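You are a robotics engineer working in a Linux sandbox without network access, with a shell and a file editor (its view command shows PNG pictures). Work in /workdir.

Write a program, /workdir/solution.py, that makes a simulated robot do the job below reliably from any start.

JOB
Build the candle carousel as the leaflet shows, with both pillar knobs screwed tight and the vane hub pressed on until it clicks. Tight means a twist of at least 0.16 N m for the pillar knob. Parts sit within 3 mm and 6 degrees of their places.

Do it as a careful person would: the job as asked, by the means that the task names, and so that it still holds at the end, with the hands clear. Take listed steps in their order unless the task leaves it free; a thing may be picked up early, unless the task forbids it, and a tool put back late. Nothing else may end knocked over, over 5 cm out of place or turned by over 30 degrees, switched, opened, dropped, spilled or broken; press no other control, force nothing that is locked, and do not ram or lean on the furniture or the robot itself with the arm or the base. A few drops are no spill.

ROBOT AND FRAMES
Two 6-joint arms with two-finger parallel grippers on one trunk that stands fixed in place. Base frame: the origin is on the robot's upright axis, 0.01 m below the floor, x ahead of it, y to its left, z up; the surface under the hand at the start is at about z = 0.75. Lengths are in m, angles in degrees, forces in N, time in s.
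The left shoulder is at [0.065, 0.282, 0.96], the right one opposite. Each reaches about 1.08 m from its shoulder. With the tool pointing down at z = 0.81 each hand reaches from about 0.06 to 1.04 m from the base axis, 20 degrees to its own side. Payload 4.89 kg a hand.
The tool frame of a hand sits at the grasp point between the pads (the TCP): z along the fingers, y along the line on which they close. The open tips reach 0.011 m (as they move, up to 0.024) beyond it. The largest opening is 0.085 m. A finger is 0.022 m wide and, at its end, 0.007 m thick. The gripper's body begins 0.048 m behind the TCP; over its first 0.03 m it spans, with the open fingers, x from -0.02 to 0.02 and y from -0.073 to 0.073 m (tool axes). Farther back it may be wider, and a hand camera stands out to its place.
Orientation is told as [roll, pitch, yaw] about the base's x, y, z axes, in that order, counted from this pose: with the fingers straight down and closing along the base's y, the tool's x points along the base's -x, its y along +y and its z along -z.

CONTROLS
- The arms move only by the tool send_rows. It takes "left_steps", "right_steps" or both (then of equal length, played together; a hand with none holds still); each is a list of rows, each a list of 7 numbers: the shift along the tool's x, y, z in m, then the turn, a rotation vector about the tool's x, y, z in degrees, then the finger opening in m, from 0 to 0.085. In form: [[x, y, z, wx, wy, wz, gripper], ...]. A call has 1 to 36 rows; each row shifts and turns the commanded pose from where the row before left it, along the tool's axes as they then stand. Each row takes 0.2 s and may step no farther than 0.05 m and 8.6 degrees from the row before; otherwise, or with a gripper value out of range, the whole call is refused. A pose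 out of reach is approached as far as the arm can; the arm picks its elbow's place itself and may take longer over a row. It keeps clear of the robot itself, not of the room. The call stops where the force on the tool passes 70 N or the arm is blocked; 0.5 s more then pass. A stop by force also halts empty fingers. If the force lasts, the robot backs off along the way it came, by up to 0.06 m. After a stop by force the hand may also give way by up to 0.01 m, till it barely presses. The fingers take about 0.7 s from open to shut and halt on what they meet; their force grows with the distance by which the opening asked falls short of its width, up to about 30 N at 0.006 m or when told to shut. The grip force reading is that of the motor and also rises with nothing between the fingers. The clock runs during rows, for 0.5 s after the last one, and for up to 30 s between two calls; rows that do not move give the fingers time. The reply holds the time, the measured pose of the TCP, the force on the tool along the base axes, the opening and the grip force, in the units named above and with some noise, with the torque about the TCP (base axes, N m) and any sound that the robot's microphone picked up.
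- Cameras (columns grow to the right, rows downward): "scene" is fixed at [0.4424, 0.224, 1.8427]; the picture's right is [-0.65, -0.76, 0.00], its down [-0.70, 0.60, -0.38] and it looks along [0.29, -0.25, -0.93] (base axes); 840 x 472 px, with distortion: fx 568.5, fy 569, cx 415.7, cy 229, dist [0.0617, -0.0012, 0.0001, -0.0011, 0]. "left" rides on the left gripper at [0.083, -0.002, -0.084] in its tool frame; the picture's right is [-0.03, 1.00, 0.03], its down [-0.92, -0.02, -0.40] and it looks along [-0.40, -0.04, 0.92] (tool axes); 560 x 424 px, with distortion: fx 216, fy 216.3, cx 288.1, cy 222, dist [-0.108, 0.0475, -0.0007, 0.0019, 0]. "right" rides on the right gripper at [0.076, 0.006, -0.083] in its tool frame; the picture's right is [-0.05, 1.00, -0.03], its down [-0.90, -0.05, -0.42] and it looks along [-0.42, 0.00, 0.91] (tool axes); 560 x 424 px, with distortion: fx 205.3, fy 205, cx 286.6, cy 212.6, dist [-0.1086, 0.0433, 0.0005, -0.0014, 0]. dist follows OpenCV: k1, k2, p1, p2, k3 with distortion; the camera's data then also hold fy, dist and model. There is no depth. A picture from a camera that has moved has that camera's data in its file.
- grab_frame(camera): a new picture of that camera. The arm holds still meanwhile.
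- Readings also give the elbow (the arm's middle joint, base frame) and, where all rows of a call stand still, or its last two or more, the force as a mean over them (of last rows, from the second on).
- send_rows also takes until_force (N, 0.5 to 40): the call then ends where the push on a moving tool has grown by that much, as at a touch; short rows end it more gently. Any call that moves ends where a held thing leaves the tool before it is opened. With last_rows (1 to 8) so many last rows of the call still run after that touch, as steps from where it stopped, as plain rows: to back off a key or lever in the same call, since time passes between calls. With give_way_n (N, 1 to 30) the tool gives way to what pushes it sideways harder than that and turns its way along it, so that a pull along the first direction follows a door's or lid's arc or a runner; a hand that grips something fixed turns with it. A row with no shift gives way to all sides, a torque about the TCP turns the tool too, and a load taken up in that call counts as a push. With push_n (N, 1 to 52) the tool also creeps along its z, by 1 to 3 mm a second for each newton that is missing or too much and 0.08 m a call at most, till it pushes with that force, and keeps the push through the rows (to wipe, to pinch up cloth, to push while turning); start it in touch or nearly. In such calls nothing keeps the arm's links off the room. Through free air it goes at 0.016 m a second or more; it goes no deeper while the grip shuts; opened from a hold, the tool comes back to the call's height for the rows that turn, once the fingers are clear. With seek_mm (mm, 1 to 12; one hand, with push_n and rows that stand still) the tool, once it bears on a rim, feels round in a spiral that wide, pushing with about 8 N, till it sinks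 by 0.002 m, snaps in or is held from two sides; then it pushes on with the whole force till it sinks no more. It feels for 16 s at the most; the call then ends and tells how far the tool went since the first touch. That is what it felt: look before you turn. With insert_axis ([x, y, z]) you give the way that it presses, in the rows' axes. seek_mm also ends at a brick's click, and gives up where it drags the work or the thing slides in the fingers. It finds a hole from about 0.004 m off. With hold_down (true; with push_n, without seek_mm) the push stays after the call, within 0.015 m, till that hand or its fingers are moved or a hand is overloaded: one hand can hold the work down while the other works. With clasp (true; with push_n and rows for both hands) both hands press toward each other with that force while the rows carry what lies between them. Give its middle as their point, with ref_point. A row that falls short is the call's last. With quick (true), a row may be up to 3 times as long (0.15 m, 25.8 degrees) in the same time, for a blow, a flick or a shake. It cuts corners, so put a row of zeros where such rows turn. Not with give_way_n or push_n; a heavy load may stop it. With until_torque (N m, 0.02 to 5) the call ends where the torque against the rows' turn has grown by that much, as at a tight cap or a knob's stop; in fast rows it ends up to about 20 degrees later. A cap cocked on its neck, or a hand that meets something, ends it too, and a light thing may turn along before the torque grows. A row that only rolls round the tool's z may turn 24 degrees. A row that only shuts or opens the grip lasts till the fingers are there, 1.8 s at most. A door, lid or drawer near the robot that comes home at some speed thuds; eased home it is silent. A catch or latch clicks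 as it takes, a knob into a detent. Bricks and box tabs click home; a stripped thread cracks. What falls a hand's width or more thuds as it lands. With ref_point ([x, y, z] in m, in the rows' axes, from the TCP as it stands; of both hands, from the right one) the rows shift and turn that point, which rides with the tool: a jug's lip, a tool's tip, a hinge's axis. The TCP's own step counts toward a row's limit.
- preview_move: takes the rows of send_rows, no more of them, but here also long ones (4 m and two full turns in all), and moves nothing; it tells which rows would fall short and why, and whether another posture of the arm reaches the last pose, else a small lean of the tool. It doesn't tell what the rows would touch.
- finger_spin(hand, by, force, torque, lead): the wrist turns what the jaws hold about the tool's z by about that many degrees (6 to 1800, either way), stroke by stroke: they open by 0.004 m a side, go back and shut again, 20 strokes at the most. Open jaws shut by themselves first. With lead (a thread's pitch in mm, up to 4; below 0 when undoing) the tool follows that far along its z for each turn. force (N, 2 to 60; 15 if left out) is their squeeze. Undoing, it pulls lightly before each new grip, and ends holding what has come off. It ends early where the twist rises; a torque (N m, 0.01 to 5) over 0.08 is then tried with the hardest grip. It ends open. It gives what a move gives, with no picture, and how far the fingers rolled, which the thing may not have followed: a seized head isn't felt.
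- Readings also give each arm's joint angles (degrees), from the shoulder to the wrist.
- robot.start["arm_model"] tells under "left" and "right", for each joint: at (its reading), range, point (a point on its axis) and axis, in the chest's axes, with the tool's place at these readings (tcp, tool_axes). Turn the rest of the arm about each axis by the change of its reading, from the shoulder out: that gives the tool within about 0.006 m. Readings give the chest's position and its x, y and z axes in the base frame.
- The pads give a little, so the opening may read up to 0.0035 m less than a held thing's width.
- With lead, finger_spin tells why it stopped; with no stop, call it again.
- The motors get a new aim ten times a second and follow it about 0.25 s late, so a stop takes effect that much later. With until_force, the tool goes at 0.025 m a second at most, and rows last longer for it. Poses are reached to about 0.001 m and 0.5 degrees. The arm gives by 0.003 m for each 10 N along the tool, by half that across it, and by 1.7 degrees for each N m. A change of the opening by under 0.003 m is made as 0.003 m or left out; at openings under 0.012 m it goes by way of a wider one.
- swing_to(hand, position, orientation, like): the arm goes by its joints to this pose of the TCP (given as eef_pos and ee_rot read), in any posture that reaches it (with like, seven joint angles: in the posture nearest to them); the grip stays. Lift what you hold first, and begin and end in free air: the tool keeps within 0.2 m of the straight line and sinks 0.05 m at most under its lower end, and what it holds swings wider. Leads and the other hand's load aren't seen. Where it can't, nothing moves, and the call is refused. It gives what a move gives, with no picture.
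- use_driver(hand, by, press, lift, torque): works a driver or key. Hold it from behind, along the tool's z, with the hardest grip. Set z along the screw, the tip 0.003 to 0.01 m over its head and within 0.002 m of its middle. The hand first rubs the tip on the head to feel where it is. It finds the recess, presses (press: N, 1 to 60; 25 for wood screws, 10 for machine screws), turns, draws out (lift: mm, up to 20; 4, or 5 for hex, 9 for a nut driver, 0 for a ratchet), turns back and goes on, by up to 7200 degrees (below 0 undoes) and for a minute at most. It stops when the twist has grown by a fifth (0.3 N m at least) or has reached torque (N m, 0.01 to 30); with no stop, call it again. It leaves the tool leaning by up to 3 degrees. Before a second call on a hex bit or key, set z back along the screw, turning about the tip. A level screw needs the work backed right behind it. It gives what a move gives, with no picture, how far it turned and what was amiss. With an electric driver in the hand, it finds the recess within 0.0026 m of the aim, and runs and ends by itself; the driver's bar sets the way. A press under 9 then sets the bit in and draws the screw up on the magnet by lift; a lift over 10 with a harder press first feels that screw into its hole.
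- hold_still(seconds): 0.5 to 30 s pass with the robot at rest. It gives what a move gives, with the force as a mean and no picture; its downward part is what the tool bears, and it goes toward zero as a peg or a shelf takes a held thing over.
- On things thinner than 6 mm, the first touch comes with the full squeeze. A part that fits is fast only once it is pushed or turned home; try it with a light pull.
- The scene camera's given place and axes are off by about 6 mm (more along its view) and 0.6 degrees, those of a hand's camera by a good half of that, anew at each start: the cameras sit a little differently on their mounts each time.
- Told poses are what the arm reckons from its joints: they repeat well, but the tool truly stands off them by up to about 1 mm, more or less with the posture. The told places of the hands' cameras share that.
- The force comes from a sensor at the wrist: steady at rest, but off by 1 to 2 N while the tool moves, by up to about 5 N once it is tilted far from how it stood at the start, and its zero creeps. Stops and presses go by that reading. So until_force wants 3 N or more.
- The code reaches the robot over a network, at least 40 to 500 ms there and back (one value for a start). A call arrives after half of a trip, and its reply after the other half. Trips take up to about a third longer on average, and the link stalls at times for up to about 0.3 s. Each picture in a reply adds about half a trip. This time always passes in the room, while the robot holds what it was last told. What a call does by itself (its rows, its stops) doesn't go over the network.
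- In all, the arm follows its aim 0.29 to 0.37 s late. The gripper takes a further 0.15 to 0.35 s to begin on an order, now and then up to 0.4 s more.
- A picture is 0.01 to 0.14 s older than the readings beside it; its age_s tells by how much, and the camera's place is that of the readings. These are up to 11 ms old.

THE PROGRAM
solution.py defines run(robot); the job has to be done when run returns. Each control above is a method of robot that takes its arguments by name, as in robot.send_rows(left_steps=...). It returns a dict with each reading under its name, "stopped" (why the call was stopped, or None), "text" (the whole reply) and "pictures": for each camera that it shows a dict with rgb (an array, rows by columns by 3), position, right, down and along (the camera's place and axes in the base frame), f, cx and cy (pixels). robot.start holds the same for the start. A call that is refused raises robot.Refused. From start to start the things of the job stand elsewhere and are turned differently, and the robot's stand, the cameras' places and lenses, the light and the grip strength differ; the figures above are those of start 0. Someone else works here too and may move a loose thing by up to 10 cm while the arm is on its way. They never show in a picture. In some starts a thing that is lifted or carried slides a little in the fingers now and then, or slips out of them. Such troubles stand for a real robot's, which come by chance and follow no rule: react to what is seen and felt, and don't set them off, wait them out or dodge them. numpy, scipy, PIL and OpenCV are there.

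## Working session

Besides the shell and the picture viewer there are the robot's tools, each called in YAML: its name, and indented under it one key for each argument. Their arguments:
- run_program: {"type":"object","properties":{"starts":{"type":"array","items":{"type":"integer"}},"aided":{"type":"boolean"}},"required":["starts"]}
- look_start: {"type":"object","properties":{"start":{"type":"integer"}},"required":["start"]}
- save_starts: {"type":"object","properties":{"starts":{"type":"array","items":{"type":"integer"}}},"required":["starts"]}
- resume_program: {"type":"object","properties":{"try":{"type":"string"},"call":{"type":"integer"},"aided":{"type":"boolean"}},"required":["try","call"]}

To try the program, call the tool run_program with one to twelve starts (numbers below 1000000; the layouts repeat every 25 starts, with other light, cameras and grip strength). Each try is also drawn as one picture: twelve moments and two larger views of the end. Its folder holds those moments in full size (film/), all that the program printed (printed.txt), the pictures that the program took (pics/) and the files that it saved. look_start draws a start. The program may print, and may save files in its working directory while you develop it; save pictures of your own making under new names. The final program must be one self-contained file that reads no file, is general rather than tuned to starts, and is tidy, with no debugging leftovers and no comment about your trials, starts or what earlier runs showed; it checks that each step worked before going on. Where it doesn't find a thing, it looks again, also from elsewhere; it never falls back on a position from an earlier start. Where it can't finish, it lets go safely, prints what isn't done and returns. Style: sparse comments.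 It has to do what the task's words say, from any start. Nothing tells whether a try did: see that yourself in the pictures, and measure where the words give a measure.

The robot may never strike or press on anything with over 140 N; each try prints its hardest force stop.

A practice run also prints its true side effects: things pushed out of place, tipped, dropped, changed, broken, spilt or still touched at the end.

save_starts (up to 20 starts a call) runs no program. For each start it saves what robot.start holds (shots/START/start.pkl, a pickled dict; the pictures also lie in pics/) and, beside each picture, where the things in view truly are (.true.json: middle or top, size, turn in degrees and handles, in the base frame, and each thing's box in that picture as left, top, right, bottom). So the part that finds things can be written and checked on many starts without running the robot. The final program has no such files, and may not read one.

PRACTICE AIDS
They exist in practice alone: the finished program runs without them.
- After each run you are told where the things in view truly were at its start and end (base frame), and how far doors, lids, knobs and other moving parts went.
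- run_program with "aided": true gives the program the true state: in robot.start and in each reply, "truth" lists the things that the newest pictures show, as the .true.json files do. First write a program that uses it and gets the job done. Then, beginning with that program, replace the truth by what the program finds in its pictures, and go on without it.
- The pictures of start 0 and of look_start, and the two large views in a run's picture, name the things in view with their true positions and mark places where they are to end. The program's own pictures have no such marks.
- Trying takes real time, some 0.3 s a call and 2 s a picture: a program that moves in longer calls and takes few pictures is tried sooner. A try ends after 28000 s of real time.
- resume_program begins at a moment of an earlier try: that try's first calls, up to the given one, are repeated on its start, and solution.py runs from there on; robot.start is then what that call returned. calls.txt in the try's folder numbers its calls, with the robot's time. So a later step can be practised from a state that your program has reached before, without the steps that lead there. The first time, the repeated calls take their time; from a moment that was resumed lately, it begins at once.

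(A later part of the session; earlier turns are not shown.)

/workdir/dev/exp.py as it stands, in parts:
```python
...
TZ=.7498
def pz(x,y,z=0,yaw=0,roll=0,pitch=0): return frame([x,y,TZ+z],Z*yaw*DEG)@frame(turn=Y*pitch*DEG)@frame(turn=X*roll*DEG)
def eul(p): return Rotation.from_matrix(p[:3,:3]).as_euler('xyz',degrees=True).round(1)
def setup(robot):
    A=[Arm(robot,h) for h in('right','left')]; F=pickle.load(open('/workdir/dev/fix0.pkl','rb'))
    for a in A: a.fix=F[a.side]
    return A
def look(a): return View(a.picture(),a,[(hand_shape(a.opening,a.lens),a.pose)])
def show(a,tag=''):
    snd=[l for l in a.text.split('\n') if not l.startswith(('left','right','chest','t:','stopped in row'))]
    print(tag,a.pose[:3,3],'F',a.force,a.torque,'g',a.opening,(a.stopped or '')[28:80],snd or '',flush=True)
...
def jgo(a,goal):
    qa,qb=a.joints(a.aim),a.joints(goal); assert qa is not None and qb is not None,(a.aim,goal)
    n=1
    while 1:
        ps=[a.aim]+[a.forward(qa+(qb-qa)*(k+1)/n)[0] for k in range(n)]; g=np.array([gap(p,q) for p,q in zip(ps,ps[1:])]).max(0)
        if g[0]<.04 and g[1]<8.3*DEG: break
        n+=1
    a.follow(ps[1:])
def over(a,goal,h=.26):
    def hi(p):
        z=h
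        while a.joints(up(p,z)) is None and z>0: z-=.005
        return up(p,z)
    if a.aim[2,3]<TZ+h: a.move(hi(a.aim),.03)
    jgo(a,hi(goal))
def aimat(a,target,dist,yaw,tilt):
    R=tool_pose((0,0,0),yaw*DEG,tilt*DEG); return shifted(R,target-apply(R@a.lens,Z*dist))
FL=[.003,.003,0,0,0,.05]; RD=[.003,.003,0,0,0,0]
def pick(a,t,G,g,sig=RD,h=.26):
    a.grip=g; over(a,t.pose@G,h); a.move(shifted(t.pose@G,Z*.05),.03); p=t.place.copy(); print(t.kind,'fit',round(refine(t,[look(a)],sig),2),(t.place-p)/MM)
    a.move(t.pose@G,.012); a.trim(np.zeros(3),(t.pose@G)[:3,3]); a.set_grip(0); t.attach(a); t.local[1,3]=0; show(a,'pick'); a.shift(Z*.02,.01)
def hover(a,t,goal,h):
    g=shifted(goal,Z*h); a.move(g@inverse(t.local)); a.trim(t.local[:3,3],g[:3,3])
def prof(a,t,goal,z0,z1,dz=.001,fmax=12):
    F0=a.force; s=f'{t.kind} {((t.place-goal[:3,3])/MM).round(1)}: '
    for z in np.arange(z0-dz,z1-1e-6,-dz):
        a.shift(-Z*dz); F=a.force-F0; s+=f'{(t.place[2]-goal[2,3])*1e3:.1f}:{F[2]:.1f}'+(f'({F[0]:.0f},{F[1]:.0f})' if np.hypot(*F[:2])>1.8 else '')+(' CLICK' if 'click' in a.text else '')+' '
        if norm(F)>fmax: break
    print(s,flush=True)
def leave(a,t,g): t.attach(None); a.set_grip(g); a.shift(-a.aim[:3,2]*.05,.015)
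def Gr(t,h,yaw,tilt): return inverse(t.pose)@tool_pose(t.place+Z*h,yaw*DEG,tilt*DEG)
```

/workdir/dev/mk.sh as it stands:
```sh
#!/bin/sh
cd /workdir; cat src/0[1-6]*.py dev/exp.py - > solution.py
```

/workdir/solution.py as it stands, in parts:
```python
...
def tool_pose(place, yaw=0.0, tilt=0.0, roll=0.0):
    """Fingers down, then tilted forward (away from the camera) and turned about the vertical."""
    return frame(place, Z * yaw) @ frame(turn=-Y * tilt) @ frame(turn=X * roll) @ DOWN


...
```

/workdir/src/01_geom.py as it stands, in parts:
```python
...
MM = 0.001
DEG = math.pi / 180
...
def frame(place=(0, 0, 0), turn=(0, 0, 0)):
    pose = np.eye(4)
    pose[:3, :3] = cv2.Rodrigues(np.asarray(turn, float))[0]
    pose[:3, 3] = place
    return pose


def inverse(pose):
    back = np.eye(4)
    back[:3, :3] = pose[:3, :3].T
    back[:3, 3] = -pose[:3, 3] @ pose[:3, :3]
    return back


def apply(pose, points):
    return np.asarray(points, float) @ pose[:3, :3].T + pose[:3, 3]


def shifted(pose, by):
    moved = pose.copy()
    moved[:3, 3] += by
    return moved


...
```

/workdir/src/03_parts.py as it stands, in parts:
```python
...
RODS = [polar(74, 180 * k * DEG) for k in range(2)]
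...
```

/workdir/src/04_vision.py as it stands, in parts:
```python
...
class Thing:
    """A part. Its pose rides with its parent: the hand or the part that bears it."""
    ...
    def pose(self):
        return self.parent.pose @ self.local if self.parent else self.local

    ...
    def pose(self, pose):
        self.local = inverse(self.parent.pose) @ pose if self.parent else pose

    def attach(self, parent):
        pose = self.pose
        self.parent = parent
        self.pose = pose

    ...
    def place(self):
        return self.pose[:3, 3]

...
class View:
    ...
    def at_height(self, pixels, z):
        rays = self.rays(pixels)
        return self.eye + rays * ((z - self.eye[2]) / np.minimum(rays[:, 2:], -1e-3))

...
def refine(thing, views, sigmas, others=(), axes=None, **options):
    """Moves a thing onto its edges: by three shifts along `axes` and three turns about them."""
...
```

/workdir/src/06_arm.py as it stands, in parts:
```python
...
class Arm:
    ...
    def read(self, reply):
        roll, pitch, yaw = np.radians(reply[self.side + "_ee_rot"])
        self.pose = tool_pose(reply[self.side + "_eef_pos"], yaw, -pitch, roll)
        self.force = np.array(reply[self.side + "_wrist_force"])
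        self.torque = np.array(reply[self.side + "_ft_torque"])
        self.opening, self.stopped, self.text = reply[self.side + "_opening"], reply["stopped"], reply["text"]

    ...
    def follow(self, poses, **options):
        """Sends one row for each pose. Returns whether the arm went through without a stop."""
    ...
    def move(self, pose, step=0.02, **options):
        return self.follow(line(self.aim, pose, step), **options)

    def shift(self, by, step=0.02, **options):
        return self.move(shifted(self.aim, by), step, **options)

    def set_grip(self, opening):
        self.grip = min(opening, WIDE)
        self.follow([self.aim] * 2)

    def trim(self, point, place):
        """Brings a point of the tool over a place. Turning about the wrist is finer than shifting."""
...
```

run_program:
  starts: [0]
  aided: true

```text
start 0: the program ran to its end; ended at 191 s after 133 calls; force stops 0; side effects: none; picture: runs/014_start0/film.png
truly, at the start (base frame, m): carousel base middle [0.814, 0.0, 0.828], turned -112.0 degrees; turntable middle [0.871, -0.291, 0.841], turned -156.0 degrees; snowman middle [0.79, -0.451, 0.78], turned 172.0 degrees; fir tree middle [0.803, -0.23, 0.78], turned -24.0 degrees; fir tree middle [0.745, -0.362, 0.78], turned -88.0 degrees; pillar middle [0.913, -0.175, 0.818], turned 172.0 degrees; pillar middle [0.904, -0.233, 0.818], turned -43.0 degrees; crossbar middle [0.686, 0.061, 0.756], turned -101.0 degrees; vane middle [0.753, 0.45, 0.756], turned -86.0 degrees; vane middle [0.651, 0.302, 0.761], turned -105.0 degrees; vane middle [0.762, 0.176, 0.756], turned -90.0 degrees; vane middle [0.893, 0.326, 0.772], turned 0.0 degrees; vane middle [0.972, 0.23, 0.756], turned -41.0 degrees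; vane middle [0.93, 0.143, 0.756], turned -3.0 degrees; cream tealight middle [0.7, -0.485, 0.758], turned -44.0 degrees; cream tealight middle [1.027, -0.339, 0.758], turned -135.0 degrees
truly, at the end (base frame, m): carousel base middle [0.814, 0.0, 0.828], turned -61.0 degrees; turntable middle [0.811, -0.002, 0.851], turned -180.0 degrees; snowman middle [0.79, -0.451, 0.78], turned 172.0 degrees; fir tree middle [0.789, -0.016, 0.83], turned -23.0 degrees; fir tree middle [0.746, -0.362, 0.78], turned -88.0 degrees; pillar middle [0.849, -0.065, 0.828], turned 175.0 degrees; pillar middle [0.779, 0.065, 0.828], turned -52.0 degrees; crossbar middle [0.686, 0.061, 0.756], turned -101.0 degrees; vane middle [0.753, 0.45, 0.756], turned -86.0 degrees; vane middle [0.651, 0.302, 0.761], turned -105.0 degrees; vane middle [0.762, 0.176, 0.756], turned -90.0 degrees; vane middle [0.893, 0.326, 0.772], turned 0.0 degrees; vane middle [0.972, 0.23, 0.756], turned -41.0 degrees; vane middle [0.93, 0.143, 0.756], turned -3.0 degrees; cream tealight middle [0.7, -0.485, 0.758], turned -44.0 degrees; cream tealight middle [1.027, -0.339, 0.758], turned -135.0 degrees
0.7237267874929314 [ 0.8144 -0.0002  0.7498] [  0.    0.  -61.3]
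turntable fit 0.75 [-0.2766  0.0082  0.    ]
pick [ 0.8707 -0.2915  0.8704] F [-0.4  0.9  1.9] [-0.2   0.   -0.06] g 0.0141  
turn [0.5626 0.2371 0.3005]
   T 0.71 [ -0.   -0.1 -31.2]
tree fit 0.69 [0.0582 0.0735 0.    ]
pick [ 0.8022 -0.231   0.7774] F [-0.1  0.5  2.8] [-0.16  0.12 -0.04] g 0.0237  
tree [-0.3  0.1 14. ]: 13.1:0.2 12.0:0.2 11.2:0.4 10.0:0.3 9.0:0.1 7.8:-0.2 6.9:0.2 5.8:0.2 4.9:0.5 3.7:0.2 2.6:0.0 1.7:0.2 0.4:0.1 0.4:0.0 0.1:2.2 0.1:4.7(-2,-1) 
   T 0.72 [  2.1  -1.7 -28.9]
tree fit 0.7 [-0.3188 -0.1015  0.    ]
pick [ 0.7449 -0.3622  0.7772] F [-0.3  0.3  1.7] [-0.11  0.05 -0.04] g 0.0243  
pillar fit 0.58 [-0.4056 -0.1675  0.    ]
pick [ 0.9127 -0.1753  0.8472] F [ 0.3 -0.6  1.4] [0.03 0.12 0.  ] g 0.0216  
in [ 0.8505 -0.0656  0.9827] F [-0.5 -0.1  2. ] [-0.05  0.01 -0.01] g 0.0216  
down [ 0.8504 -0.0657  0.9809] F [0.3 0.4 2.6] [-0.1   0.08 -0.02] g 0.0216 ): the force on the tool changed by as much as was a 
pillar [ -0.2955   0.8178 123.7206]
pillar fit 0.65 [-0.0992 -0.0422  0.    ]
pick [ 0.9045 -0.2333  0.8462] F [0.4 0.5 1.4] [-0.11  0.13 -0.03] g 0.0204  
in [0.7802 0.0634 0.9819] F [-0.1  0.   1. ] [-0.06  0.03 -0.01] g 0.0204  
down [0.7797 0.0642 0.9151] F [-0.4  0.3  1. ] [0.03 0.08 0.  ] g 0.0201 d): the force on the tool changed by as much as was  
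pillar [-0.0452  0.3211 58.9037]
   T 0.76 [  2.5  -1.  -31.9]
0.5621960054168843 [ 0.8141 -0.0001  0.7498] [  0.    0.  -61.8]
```

```bash
cd /workdir/dev && ./mk.sh <<'E'
def run(robot):
    a,l=setup(robot)
    B=Thing('base',pz(.8143,-.0002,0,-61.4)); T=Thing('turntable',pz(.8143,-.0002,.022,-31.9,2.5,-1))
    jgo(l,aimat(l,B.place+Z*.15,.25,-20,55))
    t=Thing('crossbar',pz(.6857,.0605,0,-101.1)); pick(a,t,Gr(t,.026,-101.1,0),.04,FL)
    goal=B.pose@frame(Z*.134); tip=apply(T.pose,Z*.158); g1=shifted(goal,(tip-goal[:3,3])*(1,1,0))
    over(a,g1@inverse(t.local),.24); hover(a,t,g1,.050); look(a); look(l); prof(a,t,g1,.050,.026,.002); hover(a,t,goal,.026); show(a,'centred'); look(a); look(l)
    prof(a,t,goal,.026,-.004,.0015); look(l); leave(a,t,.04)
    for k,p in enumerate((pz(.6346,-.3444),pz(.8038,-.3212))):
        t=Thing('knob',p); pick(a,t,Gr(t,.026,29,0),.045,h=.22)
        goal=frame(apply(B.pose,(RODS[k]+Z*146)*MM)); over(a,goal@inverse(t.local),.22); hover(a,t,goal,.014); look(a); prof(a,t,goal,.014,-.002,fmax=5); look(l)
        if k==0:
            for i in range(2):
                r=robot.finger_spin(hand='right',by=1800,force=15,torque=.25,lead=2); a.read(r); a.aim=a.pose; a.grip=a.opening; print(r['t'],r['stopped']); show(a,'spin'); look(l)
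                if r['stopped']: break
        else:
            for i in range(4):
                a.set_grip(.036); a.follow([a.aim@frame(turn=-Z*20*DEG*(j+1)) for j in range(6 if i==0 else 12)]); a.set_grip(0); s=''
                for j in range(8):
                    a.move(a.aim@frame(turn=Z*30*DEG)); s+=f'{(a.pose[2,3]-TZ)*1e3:.1f}:{a.force[2]:.1f}/{a.torque[2]:.2f} '
                    if a.force[2]<1: a.shift(-Z*.0006)
                    if abs(a.torque[2])>.2: break
                print(s,flush=True); look(l)
                if abs(a.torque[2])>.2: break
        leave(a,t,.04)
E
```

```text
(no output)
```

resume_program:
  try: "014_start0"
  call: 133
  aided: true

```text
start 0: the program crashed; ended at 259 s after 59 calls; force stops 2, the hardest at 86 N; side effects: whirl rotor is still touched; picture: runs/015_start0/film.png
truly, at the start (base frame, m): carousel base middle [0.814, 0.0, 0.828], turned -112.0 degrees; turntable middle [0.871, -0.291, 0.841], turned -156.0 degrees; snowman middle [0.79, -0.451, 0.78], turned 172.0 degrees; fir tree middle [0.803, -0.23, 0.78], turned -24.0 degrees; fir tree middle [0.745, -0.362, 0.78], turned -88.0 degrees; pillar middle [0.913, -0.175, 0.818], turned 172.0 degrees; pillar middle [0.904, -0.233, 0.818], turned -43.0 degrees; crossbar middle [0.686, 0.061, 0.756], turned -101.0 degrees; vane middle [0.753, 0.45, 0.756], turned -86.0 degrees; vane middle [0.651, 0.302, 0.761], turned -105.0 degrees; vane middle [0.762, 0.176, 0.756], turned -90.0 degrees; vane middle [0.893, 0.326, 0.772], turned 0.0 degrees; vane middle [0.972, 0.23, 0.756], turned -41.0 degrees; vane middle [0.93, 0.143, 0.756], turned -3.0 degrees; cream tealight middle [0.7, -0.485, 0.758], turned -44.0 degrees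; cream tealight middle [1.027, -0.339, 0.758], turned -135.0 degrees
truly, at the end (base frame, m): carousel base middle [0.822, -0.016, 0.828], turned -60.0 degrees; turntable middle [0.824, -0.021, 0.851], turned 172.0 degrees; snowman middle [0.79, -0.451, 0.78], turned 172.0 degrees; fir tree middle [0.799, -0.03, 0.831], turned -30.0 degrees; fir tree middle [0.746, -0.362, 0.78], turned -88.0 degrees; pillar middle [0.859, -0.08, 0.828], turned 179.0 degrees; pillar middle [0.785, 0.048, 0.828], turned -50.0 degrees; crossbar middle [0.686, 0.061, 0.756], turned -101.0 degrees; vane middle [0.753, 0.45, 0.756], turned -86.0 degrees; vane middle [0.651, 0.302, 0.761], turned -105.0 degrees; vane middle [0.762, 0.176, 0.756], turned -90.0 degrees; vane middle [0.893, 0.326, 0.772], turned 0.0 degrees; vane middle [0.972, 0.23, 0.756], turned -41.0 degrees; vane middle [0.93, 0.143, 0.756], turned -3.0 degrees; cream tealight middle [0.7, -0.485, 0.758], turned -44.0 degrees; cream tealight middle [1.027, -0.339, 0.758], turned -135.0 degrees
crossbar fit 0.79 [0.1382 0.1104 0.    ]
pick [0.6835 0.0619 0.9267] F [-1.3 -6.4  2.8] [0.5  0.07 0.23] g 0.0  ['stops so far: 2, the hardest at 86 N']
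crossbar [   1.6    0.9 -175.3]: -177.5:-0.2 -179.1:0.1 -181.3:0.1 -184.1:0.3 -185.1:0.6 -187.4:0.5 -189.5:0.2 -191.3:0.4 -193.1:0.8 -195.2:0.9 -197.1:0.9 -199.5:0.2 
centred [0.8311 0.0112 0.8579] F [ 0.5 -0.8  0. ] [ 0.09  0.09 -0.02] g 0.0  ['stops so far: 2, the hardest at 86 N']
crossbar [  -0.     0.5 -199.8]: -201.0:0.3 -203.1:0.2 -204.1:0.0 -206.4:0.7 -207.4:0.2 -209.2:0.7 -209.8:0.2 -212.1:0.2 -213.3:0.1 -214.9:0.5 -215.7:0.6 -216.7:2.4(-2,2) -218.7:2.2(-3,2) -219.8:2.5(-2,4) -220.3:4.3(-1,4) -220.3:7.6(-1,4) -220.5:9.6(-1,4) -220.6:13.0(-2,4) 
Traceback (most recent call last):
  File "solution.py", line 636, in run
    t=Thing('knob',p); pick(a,t,Gr(t,.026,29,0),.045,h=.22)
                       ~~~~^^^^^^^^^^^^^^^^^^^^^^^^^^^^^^^^
  File "solution.py", line 615, in pick
    a.grip=g; over(a,t.pose@G,h); a.move(shifted(t.pose@G,Z*.05),.03); p=t.place.copy(); print(t.kind,'fit',round(refine(t,[look(a)],sig),2),(t.place-p)/MM)
              ~~~~^^^^^^^^^^^^^^
  File "solution.py", line 610, in over
    jgo(a,hi(goal))
    ~~~^^^^^^^^^^^^
  File "solution.py", line 597, in jgo
    qa,qb=a.joints(a.aim),a.joints(goal); assert qa is not None and qb is not None,(a.aim,goal)
                                                 ^^^^^^^^^^^^^^^^^^^^^^^^^^^^^^^^^
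AssertionError: (array([[-0.4955,  0.8521, -0.1688,  0.8402],
       [ 0.8616,  0.5068,  0.029 ,  0.0129],
       [ 0.1103, -0.1311, -0.9852,  1.106 ],
       [ 0.    ,  0.    ,  0.    ,  1.    ]]), array([[-0.8746, -0.4848,  0.    ,  0.6346],
       [-0.4848,  0.8746,  0.    , -0.3444],
       [-0.    ,  0.    , -1.    ,  0.9698],
       [ 0.    ,  0.    ,  0.    ,  1.    ]]))
```

```bash
cd /workdir && python3 - <<'E'
s=open('solution.py').read()
s=s.replace("    jgo(l,aimat(l,B.place+Z*.15,.25,-20,55))\n","    jgo(l,tool_pose((.6,.45,1.0),0,.3))\n")
s=s.replace("over(a,g1@inverse(t.local),.24); ","over(a,g1@inverse(t.local),.24); jgo(l,aimat(l,B.place+Z*.15,.27,-30,55)); ")
s=s.replace("Gr(t,.026,-101.1,0)","Gr(t,.026,78.9,0)")
open('solution.py','w').write(s)
E
```

```text
(no output)
```

resume_program:
  try: "014_start0"
  call: 133
  aided: true

```text
start 0: the program ran to its end; ended at 556 s after 172 calls; force stops 0; side effects: none; picture: runs/016_start0/film.png
truly, at the start (base frame, m): carousel base middle [0.814, 0.0, 0.828], turned -112.0 degrees; turntable middle [0.871, -0.291, 0.841], turned -156.0 degrees; snowman middle [0.79, -0.451, 0.78], turned 172.0 degrees; fir tree middle [0.803, -0.23, 0.78], turned -24.0 degrees; fir tree middle [0.745, -0.362, 0.78], turned -88.0 degrees; pillar middle [0.913, -0.175, 0.818], turned 172.0 degrees; pillar middle [0.904, -0.233, 0.818], turned -43.0 degrees; crossbar middle [0.686, 0.061, 0.756], turned -101.0 degrees; vane middle [0.753, 0.45, 0.756], turned -86.0 degrees; vane middle [0.651, 0.302, 0.761], turned -105.0 degrees; vane middle [0.762, 0.176, 0.756], turned -90.0 degrees; vane middle [0.893, 0.326, 0.772], turned 0.0 degrees; vane middle [0.972, 0.23, 0.756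], turned -41.0 degrees; vane middle [0.93, 0.143, 0.756], turned -3.0 degrees; cream tealight middle [0.7, -0.485, 0.758], turned -44.0 degrees; cream tealight middle [1.027, -0.339, 0.758], turned -135.0 degrees
truly, at the end (base frame, m): carousel base middle [0.814, 0.0, 0.828], turned -62.0 degrees; turntable middle [0.813, 0.0, 0.851], turned 180.0 degrees; snowman middle [0.79, -0.451, 0.78], turned 172.0 degrees; fir tree middle [0.79, -0.014, 0.831], turned -24.0 degrees; fir tree middle [0.746, -0.362, 0.78], turned -88.0 degrees; pillar middle [0.848, -0.066, 0.828], turned 175.0 degrees; pillar middle [0.779, 0.065, 0.828], turned -52.0 degrees; crossbar middle [0.814, 0.0, 0.89], turned -62.0 degrees; vane middle [0.753, 0.45, 0.756], turned -86.0 degrees; vane middle [0.651, 0.302, 0.761], turned -105.0 degrees; vane middle [0.762, 0.176, 0.756], turned -90.0 degrees; vane middle [0.893, 0.326, 0.772], turned 0.0 degrees; vane middle [0.972, 0.23, 0.756], turned -41.0 degrees; vane middle [0.93, 0.143, 0.756], turned -3.0 degrees; cream tealight middle [0.7, -0.485, 0.758], turned -44.0 degrees; cream tealight middle [1.027, -0.339, 0.758], turned -135.0 degrees
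crossbar fit 0.94 [-0.2466 -0.1815  0.    ]
pick [0.6852 0.0605 0.7752] F [0.4 0.  1.2] [ 0.    0.07 -0.01] g 0.024  
crossbar [ 0.3 -0.  50.1]: 47.4:-0.6 44.8:-0.2 44.1:-0.1 41.8:-0.1 40.0:-0.1 37.8:-0.3 35.8:-0.1 33.6:0.0 31.4:-0.2 28.9:0.2 28.0:0.3 26.0:0.4 
centred [ 0.8145 -0.0003  0.9343] F [ 0.3 -0.5 -0.1] [ 0.05  0.06 -0.01] g 0.024  
crossbar [ 0.2 -0.2 25.1]: 23.9:0.0 22.7:0.2 20.5:0.8 19.7:0.6 18.3:0.8 16.4:0.8 15.5:0.5 13.6:0.8 12.1:0.6 11.0:0.4 9.1:1.0 7.8:1.0 5.6:0.8 4.8:1.0 3.4:0.7 1.3:0.8 0.2:0.9 0.1:3.2 0.1:7.1 0.1:9.0 
knob fit 0.87 [0.0547 0.0744 0.    ]
pick [ 0.6348 -0.3447  0.7754] F [ 0.4 -0.7  1. ] [0.07 0.08 0.  ] g 0.0252  
knob [-0.2  0.9 14.1]: 12.7:0.3 12.0:0.0 11.0:0.4 9.9:0.4 8.8:0.6 7.6:0.4 6.7:0.7 5.9:-0.2(0,-2) 5.8:2.9 5.8:4.5 5.8:6.5 
354.9 None
spin [ 0.8497 -0.066   0.9238] F [ 0.3 -0.2  1. ] [ 0.03  0.07 -0.01] g 0.0381  ['fingers rolled: 1060.0', 'strokes: 7']
417.5 None
spin [ 0.8499 -0.0668  0.9202] F [ 0.6 -0.2  0.9] [ 0.03  0.1  -0.01] g 0.0381  ['fingers rolled: 900.0', 'strokes: 6']
knob fit 0.85 [ 0.1455 -0.1521  0.    ]
pick [ 0.8042 -0.3216  0.7754] F [ 0.7 -0.7  1.2] [ 0.09  0.1  -0.01] g 0.0249  
knob [ 0.  -0.7 13.7]: 12.2:-0.3 11.3:-0.2 10.6:0.0 9.5:0.4 9.3:2.0 9.0:4.3 5.8:-2.9 5.9:-0.2 5.8:2.2 5.8:4.3 5.8:5.9 
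174.2:0.9/-0.01 174.0:1.8/0.00 173.9:1.3/-0.01 173.9:1.3/0.01 173.8:1.2/0.00 173.8:1.0/0.00 173.7:1.3/0.00 173.6:1.4/0.01 
173.6:1.3/0.01 173.6:1.0/0.00 173.5:0.9/-0.01 173.4:1.0/0.00 173.3:0.7/0.00 173.2:3.5/0.00 173.1:3.9/0.02 173.0:3.9/0.01 
172.2:1.0/0.01 172.1:0.9/-0.01 172.0:0.8/-0.01 171.7:3.9/0.01 171.6:4.0/-0.02 171.8:4.0/0.02 171.7:3.2/-0.02 171.7:2.4/0.01 
171.1:0.9/0.00 171.0:1.1/-0.01 171.0:1.3/0.01 170.9:1.0/0.02 170.9:0.8/0.01 170.6:3.1/0.01 170.5:2.8/0.00 170.4:1.4/0.00
```

```bash
cd /workdir/dev && ./mk.sh <<'E'
def run(robot):
    a,l=setup(robot)
    B=Thing('base',pz(.8143,-.0002,0,-61.4)); T=Thing('turntable',pz(.8143,-.0002,.022,-31.9))
    C=Thing('crossbar',B.pose@frame(Z*.134))
    for k in(1,0):
        t=Thing('knob',frame(apply(B.pose,(RODS[k]+Z*148)*MM)))
        def see(): r=refine(t,[look(l)],[.0003,.0003,.004,0,0,0],[C]); print('knob z',round((t.place[2]-TZ)/MM-146,2),round(r,2))
        see(); a.grip=.04; G=Gr(t,.026,29,0); over(a,t.pose@G,.22); a.move(t.pose@G); a.trim(np.zeros(3),t.place)
        if k==0:
          for i in range(2):
            r=robot.finger_spin(hand='right',by=900,force=15,torque=.25,lead=1); a.read(r); a.aim=a.pose; a.grip=a.opening; print(r['t'],r['stopped']); show(a,'spin')
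            if r['stopped'] or r['fingers rolled']<800: break
        for i in range(7):
                a.grip=.034; a.set_grip(.034); jgo(a,tool_pose(a.aim[:3,3],170*DEG)); see(); a.move(tool_pose(t.place*Z+apply(B.pose,RODS[k]*MM)*(1,1,0)+Z*.026,170*DEG)); a.set_grip(0); s=''; tq=a.torque[2]
                ok=a.follow([a.aim@frame(Z*(j+1)*.001/24,Z*15*DEG*(j+1)) for j in range(20)],until_torque=.08); show(a,f'stroke {eul(a.pose)}')
                if not ok:
                    for j in range(14):
                        a.move(a.aim@frame(turn=Z*3*DEG)); s+=f'{a.torque[2]:.2f} '
                        if abs(a.torque[2])>.3: break
                    print(s); show(a); break
        leave(a,t,.04); see(); print(refine(B,[look(a),look(l)],FL,[T,C]),B.place,eul(B.pose))
    t=Thing('hub',pz(.7155,-.2403,0,34.2)); a.grip=.085; over(a,t.pose@Gr(t,.1,29,0),.23); a.move(t.pose@Gr(t,.12,29,0)); look(a)
E
```

```text
(no output)
```

resume_program:
  try: "016_start0"
  call: 305
  aided: true

```text
start 0: the program crashed; ended at 672 s after 60 calls; force stops 0; side effects: none; picture: runs/017_start0/film.png
truly, at the start (base frame, m): carousel base middle [0.814, 0.0, 0.828], turned -112.0 degrees; turntable middle [0.871, -0.291, 0.841], turned -156.0 degrees; snowman middle [0.79, -0.451, 0.78], turned 172.0 degrees; fir tree middle [0.803, -0.23, 0.78], turned -24.0 degrees; fir tree middle [0.745, -0.362, 0.78], turned -88.0 degrees; pillar middle [0.913, -0.175, 0.818], turned 172.0 degrees; pillar middle [0.904, -0.233, 0.818], turned -43.0 degrees; crossbar middle [0.686, 0.061, 0.756], turned -101.0 degrees; vane middle [0.753, 0.45, 0.756], turned -86.0 degrees; vane middle [0.651, 0.302, 0.761], turned -105.0 degrees; vane middle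 [0.762, 0.176, 0.756], turned -90.0 degrees; vane middle [0.893, 0.326, 0.772], turned 0.0 degrees; vane middle [0.972, 0.23, 0.756], turned -41.0 degrees; vane middle [0.93, 0.143, 0.756], turned -3.0 degrees; cream tealight middle [0.7, -0.485, 0.758], turned -44.0 degrees; cream tealight middle [1.027, -0.339, 0.758], turned -135.0 degrees
truly, at the end (base frame, m): carousel base middle [0.793, 0.03, 0.828], turned -65.0 degrees; turntable middle [0.792, 0.03, 0.851], turned 179.0 degrees; snowman middle [0.79, -0.451, 0.78], turned 172.0 degrees; fir tree middle [0.769, 0.017, 0.831], turned -18.0 degrees; fir tree middle [0.746, -0.362, 0.78], turned -88.0 degrees; pillar middle [0.824, -0.037, 0.828], turned 172.0 degrees; pillar middle [0.76, 0.097, 0.828], turned -55.0 degrees; crossbar middle [0.792, 0.031, 0.89], turned -65.0 degrees; vane middle [0.753, 0.45, 0.756], turned -86.0 degrees; vane middle [0.651, 0.302, 0.761], turned -105.0 degrees; vane middle [0.761, 0.182, 0.756], turned -92.0 degrees; vane middle [0.893, 0.326, 0.772], turned 0.0 degrees; vane middle [0.972, 0.23, 0.756], turned -41.0 degrees; vane middle [0.93, 0.143, 0.756], turned -3.0 degrees; cream tealight middle [0.7, -0.485, 0.758], turned -44.0 degrees; cream tealight middle [1.027, -0.339, 0.758], turned -135.0 degrees
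knob z 1.93 0.61
knob z 2.0 0.63
stroke [179.9   0.   50. ] [0.7785 0.0651 0.9231] F [-2.   1.6  0.5] [0.06 0.1  0.  ] g 0.0252  
knob z 1.38 0.72
stroke [179.9  -0.3  49.8] [0.779  0.0656 0.9245] F [-1.4  3.7  2.5] [0.07 0.07 0.02] g 0.0252  
knob z -0.01 0.74
stroke [180.    0.1  50.1] [0.7792 0.0649 0.9213] F [0.  2.6 1.2] [ 0.12 -0.04  0.01] g 0.0249  
knob z -0.97 0.62
stroke [179.9   0.2  53.7] [0.7783 0.0654 0.9202] F [-1.9  1.4  0.5] [ 0.02 -0.1  -0.13] g 0.0249 d): the torque grew by the amount asked; the command 
0.04 0.10 0.14 0.14 0.20 0.24 0.26 0.22 0.12 0.10 0.17 0.12 0.14 0.07 
 [0.781  0.0606 0.9229] F [-1.4  6.2  4.3] [ 0.03 -0.15  0.07] g 0.0249  
knob z -1.88 0.31
0.5081846145270794 [ 0.8096 -0.0042  0.7498] [  0.    0.  -63.9]
knob z -1.02 0.65
670.4 the jaws are shut, and hold nothing
spin [0.682  0.2729 1.1743] F [-2.5  1.9 -1.4] [ 0.2   0.07 -0.11] g 0.0 nothing ['fingers rolled: 0.0', 'strokes: 0', 'stopped: the jaws are shut, and hold nothing']
Traceback (most recent call last):
  File "solution.py", line 640, in run
    a.grip=.034; a.set_grip(.034); jgo(a,tool_pose(a.aim[:3,3],170*DEG)); see(); a.move(tool_pose(t.place*Z+apply(B.pose,RODS[k]*MM)*(1,1,0)+Z*.026,170*DEG)); a.set_grip(0); s=''; tq=a.torque[2]
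                                   ~~~^^^^^^^^^^^^^^^^^^^^^^^^^^^^^^^^^^
  File "solution.py", line 597, in jgo
    qa,qb=a.joints(a.aim),a.joints(goal); assert qa is not None and qb is not None,(a.aim,goal)
                                                 ^^^^^^^^^^^^^^^^^^^^^^^^^^^^^^^^^
AssertionError: (array([[ 0.9134,  0.0498, -0.4039,  0.682 ],
       [ 0.401 ,  0.06  ,  0.9141,  0.2729],
       [ 0.0698, -0.997 ,  0.0348,  1.1743],
       [ 0.    ,  0.    ,  0.    ,  1.    ]]), array([[ 0.9848, -0.1736, -0.    ,  0.682 ],
       [-0.1736, -0.9848,  0.    ,  0.2729],
       [-0.    ,  0.    , -1.    ,  1.1743],
       [ 0.    ,  0.    ,  0.    ,  1.    ]]))
```

```bash
cd /workdir/dev && ./mk.sh <<'E'
def run(robot):
    a,l=setup(robot)
    B=Thing('base',pz(.8143,-.0002,0,-61.4)); T=Thing('turntable',pz(.8143,-.0002,.022,-31.9))
    C=Thing('crossbar',B.pose@frame(Z*.134)); T.attach(B); C.attach(B)
    for k in(0,1):
        t=Thing('knob',frame(apply(B.pose,(RODS[k]+Z*146)*MM)))
        def see(): r=refine(t,[look(l)],[.0003,.0003,.004,0,0,0],[C]); print('knob z',round((t.place[2]-TZ)/MM-146,2),round(r,2))
        see(); a.grip=.04; G=Gr(t,.027,60,0); over(a,t.pose@G,.22); a.move(t.pose@G); a.trim(np.zeros(3),t.place)
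        for i in range(2):
            r=robot.finger_spin(hand='right',by=1800,force=15,torque=.24,lead=1.25); a.read(r); a.aim=a.pose; a.grip=a.opening; print(r['t'],r['stopped'],eul(a.pose)); show(a,'spin')
            if r['stopped'] or r['fingers rolled']<800: break
        see(); print(refine(B,[look(a),look(l)],FL,[T,C]),B.place,eul(B.pose))
        if k==1:
            jgo(a,tool_pose(a.aim[:3,3],100*DEG)); a.set_grip(0); s=''
            for j in range(20):
                a.move(a.aim@frame(turn=Z*1.5*DEG)); s+=f'{a.torque[2]:.2f}({a.force[0]:.0f},{a.force[1]:.0f}) '+('CRACK' if 'crack' in a.text else '')
            print(s); show(a)
        leave(a,t,.04)
    print(refine(B,[look(a),look(l)],[.02,.02,0,0,0,.3],[T,C],reaches=(30,20,15,10,8,6,4,3,2,2)),B.place,eul(B.pose))
    t=Thing('hub',pz(.7155,-.2403,0,34.2)); a.grip=.085; over(a,t.pose@Gr(t,.1,29,0),.23); a.move(t.pose@Gr(t,.12,29,0)); v=look(a)
    c=v.rgb.astype(float); m=np.uint8((c[...,0]>2*c[...,1])&(c[...,0]>130)); n,lb,st,ce=cv2.connectedComponentsWithStats(m); i=1+st[1:,4].argmax(); p=v.at_height(ce[i],TZ+.015)[0]
    best=[]
    for y in(0,20,40):
        t.pose=pz(*p[:2],0,y); best.append((refine(t,[v],[.005,.005,0,0,0,.3],reaches=(10,8,6,4,3,2,2)),t.place.tolist(),eul(t.pose)[2]))
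    print(max(best))
E
```

```text
(no output)
```

resume_program:
  try: "016_start0"
  call: 305
  aided: true

```text
start 0: the program ran to its end; ended at 732 s after 52 calls; force stops 0; side effects: none; picture: runs/018_start0/film.png
truly, at the start (base frame, m): carousel base middle [0.814, 0.0, 0.828], turned -112.0 degrees; turntable middle [0.871, -0.291, 0.841], turned -156.0 degrees; snowman middle [0.79, -0.451, 0.78], turned 172.0 degrees; fir tree middle [0.803, -0.23, 0.78], turned -24.0 degrees; fir tree middle [0.745, -0.362, 0.78], turned -88.0 degrees; pillar middle [0.913, -0.175, 0.818], turned 172.0 degrees; pillar middle [0.904, -0.233, 0.818], turned -43.0 degrees; crossbar middle [0.686, 0.061, 0.756], turned -101.0 degrees; vane middle [0.753, 0.45, 0.756], turned -86.0 degrees; vane middle [0.651, 0.302, 0.761], turned -105.0 degrees; vane middle [0.762, 0.176, 0.756], turned -90.0 degrees; vane middle [0.893, 0.326, 0.772], turned 0.0 degrees; vane middle [0.972, 0.23, 0.756], turned -41.0 degrees; vane middle [0.93, 0.143, 0.756], turned -3.0 degrees; cream tealight middle [0.7, -0.485, 0.758], turned -44.0 degrees; cream tealight middle [1.027, -0.339, 0.758], turned -135.0 degrees
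truly, at the end (base frame, m): carousel base middle [0.813, 0.0, 0.828], turned -61.0 degrees; turntable middle [0.813, 0.0, 0.851], turned -179.0 degrees; snowman middle [0.79, -0.451, 0.78], turned 172.0 degrees; fir tree middle [0.79, -0.014, 0.831], turned -23.0 degrees; fir tree middle [0.746, -0.362, 0.78], turned -88.0 degrees; pillar middle [0.849, -0.064, 0.828], turned 175.0 degrees; pillar middle [0.777, 0.065, 0.828], turned -51.0 degrees; crossbar middle [0.813, 0.001, 0.89], turned -61.0 degrees; vane middle [0.753, 0.45, 0.756], turned -86.0 degrees; vane middle [0.651, 0.302, 0.761], turned -105.0 degrees; vane middle [0.762, 0.176, 0.756], turned -90.0 degrees; vane middle [0.893, 0.326, 0.772], turned 0.0 degrees; vane middle [0.972, 0.23, 0.756], turned -41.0 degrees; vane middle [0.93, 0.143, 0.756], turned -3.0 degrees; cream tealight middle [0.7, -0.485, 0.758], turned -44.0 degrees; cream tealight middle [1.027, -0.339, 0.758], turned -135.0 degrees
knob z -1.25 0.71
593.8 the twist at the wrist rose to the torque asked for [-179.9    0.2  177.2]
spin [ 0.849  -0.0657  0.9221] F [-0.4 -0.2  0.9] [ 0.03 -0.03 -0.02] g 0.0381 to the torque asked for ['fingers rolled: 224.0', 'strokes: 4', 'stopped: the twist at the wrist rose to the torque asked for']
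knob z -1.87 0.52
0.4966243760451293 [ 0.8134 -0.0011  0.7498] [  0.    0.  -60.1]
knob z 2.58 0.45
667.8 None [-179.9    0.7   50.1]
spin [0.7783 0.0638 0.9222] F [-0.5 -0.3  0.8] [ 0.03 -0.06 -0.03] g 0.0375  ['fingers rolled: 1090.0', 'strokes: 7']
692.3 the twist at the wrist rose to the torque asked for [-179.8    0.   151.3]
spin [0.7775 0.0647 0.9221] F [-0.5 -0.8  1. ] [ 0.11 -0.05  0.01] g 0.0381 to the torque asked for ['fingers rolled: 130.0', 'strokes: 3', 'stopped: the twist at the wrist rose to the torque asked for']
knob z -1.66 0.42
0.5370658574920257 [0.813  0.0003 0.7498] [  0.    0.  -60.8]
0.05(-1,-1) 0.00(-1,-0) 0.02(-1,-0) 0.07(-1,-0) 0.16(0,0) 0.18(-0,0) 0.26(-1,-0) 0.29(-1,-0) 0.32(-1,-0) 0.27(-1,-1) 0.26(-0,-1) 0.22(-1,-1) 0.24(-1,-0) 0.20(-0,-0) 0.17(-0,-1) 0.15(-0,-1) 0.13(0,-0) 0.11(-1,-1) 0.12(0,-0) 0.09(-1,-1) 
 [0.7774 0.0651 0.9219] F [-1.2 -1.   1.3] [ 0.1  -0.14  0.09] g 0.0252  
0.5025621377841211 [0.8132 0.0002 0.7498] [  0.    0.  -62.1]
(np.float64(0.8406181932448034), [0.7154850320178475, -0.2404393334493448, 0.7498], np.float64(34.0))
```

```bash
cd /workdir/dev && tail -2 ../runs/018_start0/calls.txt && ./mk.sh <<'E'
def run(robot):
    a,l=setup(robot)
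    B=Thing('base',pz(.8132,.0002,0,-61.3)); T=Thing('turntable',pz(.8132,.0002,.022,-31.9))
    t=Thing('knob',frame(apply(B.pose,(RODS[1]+Z*144.5)*MM)))
    a.grip=.04; G=Gr(t,.027,100,0); over(a,t.pose@G,.22); a.move(t.pose@G); a.trim(np.zeros(3),t.place); a.set_grip(0); s=''
    for j in range(24):
        a.move(a.aim@frame(turn=Z*2.5*DEG)); s+=f'{a.torque[2]:.2f}/{a.opening*1e3:.1f} '+('CRACK' if 'crack' in a.text else '')
    print(s); show(a); leave(a,t,.04)
    t=Thing('hub',pz(.7155,-.2404,0,34)); pick(a,t,Gr(t,.040,29,0),.04,FL,h=.24)
    print(refine(T,[look(l)],[0,0,0,.003,.003,.3],[B],axes=frame(T.place)),eul(T.pose))
    goal=frame(B.place+Z*.18,Z*34*DEG); over(a,goal@inverse(t.local),.24); hover(a,t,goal,.004); look(a); look(l); prof(a,t,goal,.004,-.04,.0015,fmax=48); show(a,'pressed'); look(l); a.shift(Z*.008); leave(a,t,.04); look(l); look(a)
E
```

```text
356 731.4 s send_rows
357 731.6 s grab_frame
```

resume_program:
  try: "018_start0"
  call: 357
  aided: true

```text
start 0: the program ran to its end; ended at 828 s after 82 calls; force stops 0; side effects: none; picture: runs/019_start0/film.png
truly, at the start (base frame, m): carousel base middle [0.814, 0.0, 0.828], turned -112.0 degrees; turntable middle [0.871, -0.291, 0.841], turned -156.0 degrees; snowman middle [0.79, -0.451, 0.78], turned 172.0 degrees; fir tree middle [0.803, -0.23, 0.78], turned -24.0 degrees; fir tree middle [0.745, -0.362, 0.78], turned -88.0 degrees; pillar middle [0.913, -0.175, 0.818], turned 172.0 degrees; pillar middle [0.904, -0.233, 0.818], turned -43.0 degrees; crossbar middle [0.686, 0.061, 0.756], turned -101.0 degrees; vane middle [0.753, 0.45, 0.756], turned -86.0 degrees; vane middle [0.651, 0.302, 0.761], turned -105.0 degrees; vane middle [0.762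, 0.176, 0.756], turned -90.0 degrees; vane middle [0.893, 0.326, 0.772], turned 0.0 degrees; vane middle [0.972, 0.23, 0.756], turned -41.0 degrees; vane middle [0.93, 0.143, 0.756], turned -3.0 degrees; cream tealight middle [0.7, -0.485, 0.758], turned -44.0 degrees; cream tealight middle [1.027, -0.339, 0.758], turned -135.0 degrees
truly, at the end (base frame, m): carousel base middle [0.812, 0.001, 0.828], turned -63.0 degrees; turntable middle [0.811, 0.002, 0.851], turned 179.0 degrees; snowman middle [0.79, -0.451, 0.78], turned 172.0 degrees; fir tree middle [0.789, -0.012, 0.831], turned -24.0 degrees; fir tree middle [0.746, -0.362, 0.78], turned -88.0 degrees; pillar middle [0.846, -0.064, 0.828], turned 174.0 degrees; pillar middle [0.778, 0.067, 0.828], turned -53.0 degrees; crossbar middle [0.812, 0.001, 0.89], turned -63.0 degrees; vane middle [0.753, 0.45, 0.756], turned -86.0 degrees; vane middle [0.651, 0.302, 0.761], turned -105.0 degrees; vane middle [0.762, 0.176, 0.756], turned -90.0 degrees; vane middle [0.893, 0.326, 0.772], turned 0.0 degrees; vane middle [0.972, 0.23, 0.756], turned -41.0 degrees; vane middle [0.93, 0.143, 0.756], turned -3.0 degrees; cream tealight middle [0.7, -0.485, 0.758], turned -44.0 degrees; cream tealight middle [1.027, -0.339, 0.758], turned -135.0 degrees
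0.07/25.2 -0.03/24.9 0.07/24.9 0.19/24.3 0.25/24.9 0.30/24.9 0.23/25.2 0.23/25.2 0.20/25.2 0.16/25.2 0.13/25.2 0.10/25.2 0.08/25.2 0.06/24.9 0.01/24.9 0.15/24.3 0.19/24.3 0.28/24.9 0.28/24.9 0.20/25.2 0.22/25.2 0.16/25.2 0.19/25.2 0.18/25.2 
 [0.7783 0.0643 0.9207] F [ 0.4 -0.8 -1. ] [ 0.03 -0.09  0.18] g 0.0252  
hub fit 0.88 [-0.1553  0.2311  0.    ]
pick [ 0.7155 -0.241   0.789 ] F [-0.9 -0.4  0.9] [ 0.06 -0.12 -0.02] g 0.0141  
0.5699096108548422 [  0.1  -0.2 -33.3]
hub [-0.  -0.9  4.1]: 2.8:0.2 1.8:0.6 0.1:1.4 0.1:4.4 0.1:6.0 0.1:9.5 0.1:11.5 0.1:14.2 -0.1:16.3 0.1:20.3 0.1:21.6 0.0:24.3 0.0:26.4 0.0:30.4 0.0:31.7 -0.1:35.0 -0.1:36.7 -0.1:38.4 -0.2:41.6 -0.2:43.4 -0.2:46.4(-2,-1) -0.2:48.4(-2,-1) 
pressed [0.8133 0.0005 0.9688] F [-2.8 -1.  48.4] [ 0.1   0.07 -0.03] g 0.0141
```

```bash
cd /workdir/dev && ./mk.sh <<'E'
def run(robot):
    a,l=setup(robot)
    B=Thing('base',pz(.8132,.0002,0,-61.3)); T=Thing('turntable',pz(.8132,.0002,.022,-31.9)); C=Thing('crossbar',B.pose@frame(Z*.134))
    t=Thing('hub',pz(.7155,-.2404,0,34)); pick(a,t,Gr(t,.040,29,0),.04,FL,h=.24)
    goal=frame(B.place+Z*.18,Z*34*DEG); over(a,goal@inverse(t.local),.24); hover(a,t,goal,.008); V=[look(a),look(l)]
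    print(refine(C,V,FL,[t]),C.place,refine(T,V,[0,0,0,.01,.01,.3],[B,C,t],axes=frame(T.place)),apply(T.pose,Z*.158)); print(t.place,refine(t,V,[.002]*3+[.02]*3,[C]),t.place,eul(t.pose))
    goal[:2,3]=C.place[:2]; hover(a,t,goal,.003)
    prof(a,t,goal,.004,-.05,.0015,fmax=48); show(a,'pressed'); look(l)
    while a.force[2]>3: a.shift(Z*max(.001,a.force[2]/3000))
    for i in range(4): a.shift(Z*.001); show(a,'pull')
    leave(a,t,.04); look(l); look(a)
E
```

```text
(no output)
```

resume_program:
  try: "018_start0"
  call: 357
  aided: true

```text
start 0: the program ran to its end; ended at 803 s after 66 calls; force stops 0; side effects: none; picture: runs/020_start0/film.png
truly, at the start (base frame, m): carousel base middle [0.814, 0.0, 0.828], turned -112.0 degrees; turntable middle [0.871, -0.291, 0.841], turned -156.0 degrees; snowman middle [0.79, -0.451, 0.78], turned 172.0 degrees; fir tree middle [0.803, -0.23, 0.78], turned -24.0 degrees; fir tree middle [0.745, -0.362, 0.78], turned -88.0 degrees; pillar middle [0.913, -0.175, 0.818], turned 172.0 degrees; pillar middle [0.904, -0.233, 0.818], turned -43.0 degrees; crossbar middle [0.686, 0.061, 0.756], turned -101.0 degrees; vane middle [0.753, 0.45, 0.756], turned -86.0 degrees; vane middle [0.651, 0.302, 0.761], turned -105.0 degrees; vane middle [0.762, 0.176, 0.756], turned -90.0 degrees; vane middle [0.893, 0.326, 0.772], turned 0.0 degrees; vane middle [0.972, 0.23, 0.756], turned -41.0 degrees; vane middle [0.93, 0.143, 0.756], turned -3.0 degrees; cream tealight middle [0.7, -0.485, 0.758], turned -44.0 degrees; cream tealight middle [1.027, -0.339, 0.758], turned -135.0 degrees
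truly, at the end (base frame, m): carousel base middle [0.813, 0.0, 0.828], turned -61.0 degrees; turntable middle [0.813, 0.0, 0.851], turned -180.0 degrees; snowman middle [0.79, -0.451, 0.78], turned 172.0 degrees; fir tree middle [0.79, -0.013, 0.831], turned -23.0 degrees; fir tree middle [0.746, -0.362, 0.78], turned -88.0 degrees; pillar middle [0.849, -0.064, 0.828], turned 175.0 degrees; pillar middle [0.777, 0.065, 0.828], turned -51.0 degrees; crossbar middle [0.813, 0.001, 0.89], turned -61.0 degrees; vane middle [0.753, 0.45, 0.756], turned -86.0 degrees; vane middle [0.651, 0.302, 0.761], turned -105.0 degrees; vane middle [0.762, 0.176, 0.756], turned -90.0 degrees; vane middle [0.893, 0.326, 0.772], turned 0.0 degrees; vane middle [0.972, 0.23, 0.756], turned -41.0 degrees; vane middle [0.93, 0.143, 0.756], turned -3.0 degrees; cream tealight middle [0.7, -0.485, 0.758], turned -44.0 degrees; cream tealight middle [1.027, -0.339, 0.758], turned -135.0 degrees
hub fit 0.88 [-0.3056  0.2311  0.    ]
pick [ 0.7153 -0.2408  0.7894] F [-0.8 -0.4  1.1] [ 0.02 -0.13 -0.02] g 0.0141  
0.5510551399522698 [0.8129 0.0004 0.8838] 0.6828211488503039 [ 0.8128 -0.0007  0.9298]
[0.8133 0.     0.938 ] 0.8191882359002598 [0.8136 0.0002 0.9378] [ 0.1 -0.1 34.3]
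hub [ 0.1 -0.4  2.7]: 1.8:0.1 0.5:0.0 -1.5:0.4 -2.4:0.3 -4.5:0.3 -5.6:0.6 -7.0:0.5 -9.3:0.3 -10.3:0.1 -11.6:0.0 -13.1:1.3 -13.4:3.6 -13.6:5.8 -13.7:7.8 -13.7:11.2 -13.8:12.9 -13.9:14.5 -13.9:17.3 -14.7:18.1 -14.7:21.1 -14.7:23.1(-2,0) -14.7:26.5(-2,0) -14.7:28.1(-3,0) -14.7:32.0(-3,-0) -14.7:35.1(-3,-0) -14.7:37.0(-4,-0) -14.8:38.8(-3,-1) -14.8:41.9(-3,-1) -14.8:43.5(-5,-1) -14.8:46.7(-4,-1) -14.8:48.4(-4,-0) 
pressed [0.8129 0.0003 0.9548] F [-3.9 -0.4 48.7] [-0.04  0.34 -0.01] g 0.0141  
pull [0.8131 0.0001 0.9554] F [-1.4  0.  -0.2] [ 0.1  -0.04 -0.01] g 0.0141  
pull [0.8128 0.0001 0.9562] F [-1.2 -0.1 -0.4] [ 0.09 -0.04 -0.01] g 0.0141  
pull [0.8128 0.0003 0.9576] F [-1.1 -0.1  0. ] [ 0.08 -0.05 -0.01] g 0.0141  
pull [0.8127 0.0003 0.9583] F [-0.9 -0.3  0.1] [ 0.11 -0.04 -0.02] g 0.0141
```

```bash
cd /workdir && ls tmp pics; ls runs/020_start0/pics | grep png | tr '\n' ' '; for r in 003 004 005 006; do ls runs/${r}_start0/pics | grep png | tr '\n' ' '; echo; done; python3 - <<'E'
import cv2,glob,numpy as np
fs=sorted(glob.glob('/workdir/runs/020_start0/pics/*.png'))[-6:]
ims=[]
for f in fs:
    im=cv2.imread(f)[::-1,::-1]; im=cv2.resize(im[90:310,165:385],(600,600),interpolation=cv2.INTER_CUBIC).copy(); cv2.putText(im,f.split('/')[-1],(2,12),0,.4,(0,255,0)); ims.append(im)
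cv2.imwrite('/workdir/tmp/a.png',np.vstack([np.hstack(ims[i:i+3]) for i in range(0,len(ims),3)]))
E
```

```text
pics:

tmp:
a.png
b.png
o0.png
o1.png
o2.png
408_right.png 409_right.png 410_left.png 414_right.png 425_right.png 426_left.png 463_left.png 474_left.png 475_right.png 000_left.png 000_right.png 000_scene.png 005_right.png 007_right.png 009_right.png 011_right.png 014_right.png 016_right.png 018_right.png 020_right.png 023_right.png 025_right.png 027_right.png 
000_left.png 000_right.png 000_scene.png 005_right.png 
000_left.png 000_right.png 000_scene.png 005_right.png 007_right.png 009_right.png 012_right.png 014_right.png 016_right.png 019_right.png 021_right.png 023_right.png 026_right.png 028_right.png 
000_left.png 000_right.png 000_scene.png 004_left.png 008_left.png 012_left.png 016_left.png 020_left.png 025_left.png 029_left.png 032_left.png 036_left.png 041_left.png 045_left.png 049_left.png 054_right.png 056_right.png 060_right.png 063_right.png 066_right.png 069_right.png 073_right.png 075_right.png 079_right.png 081_right.png 086_right.png 089_right.png 091_right.png 095_right.png 098_right.png 102_right.png 
```

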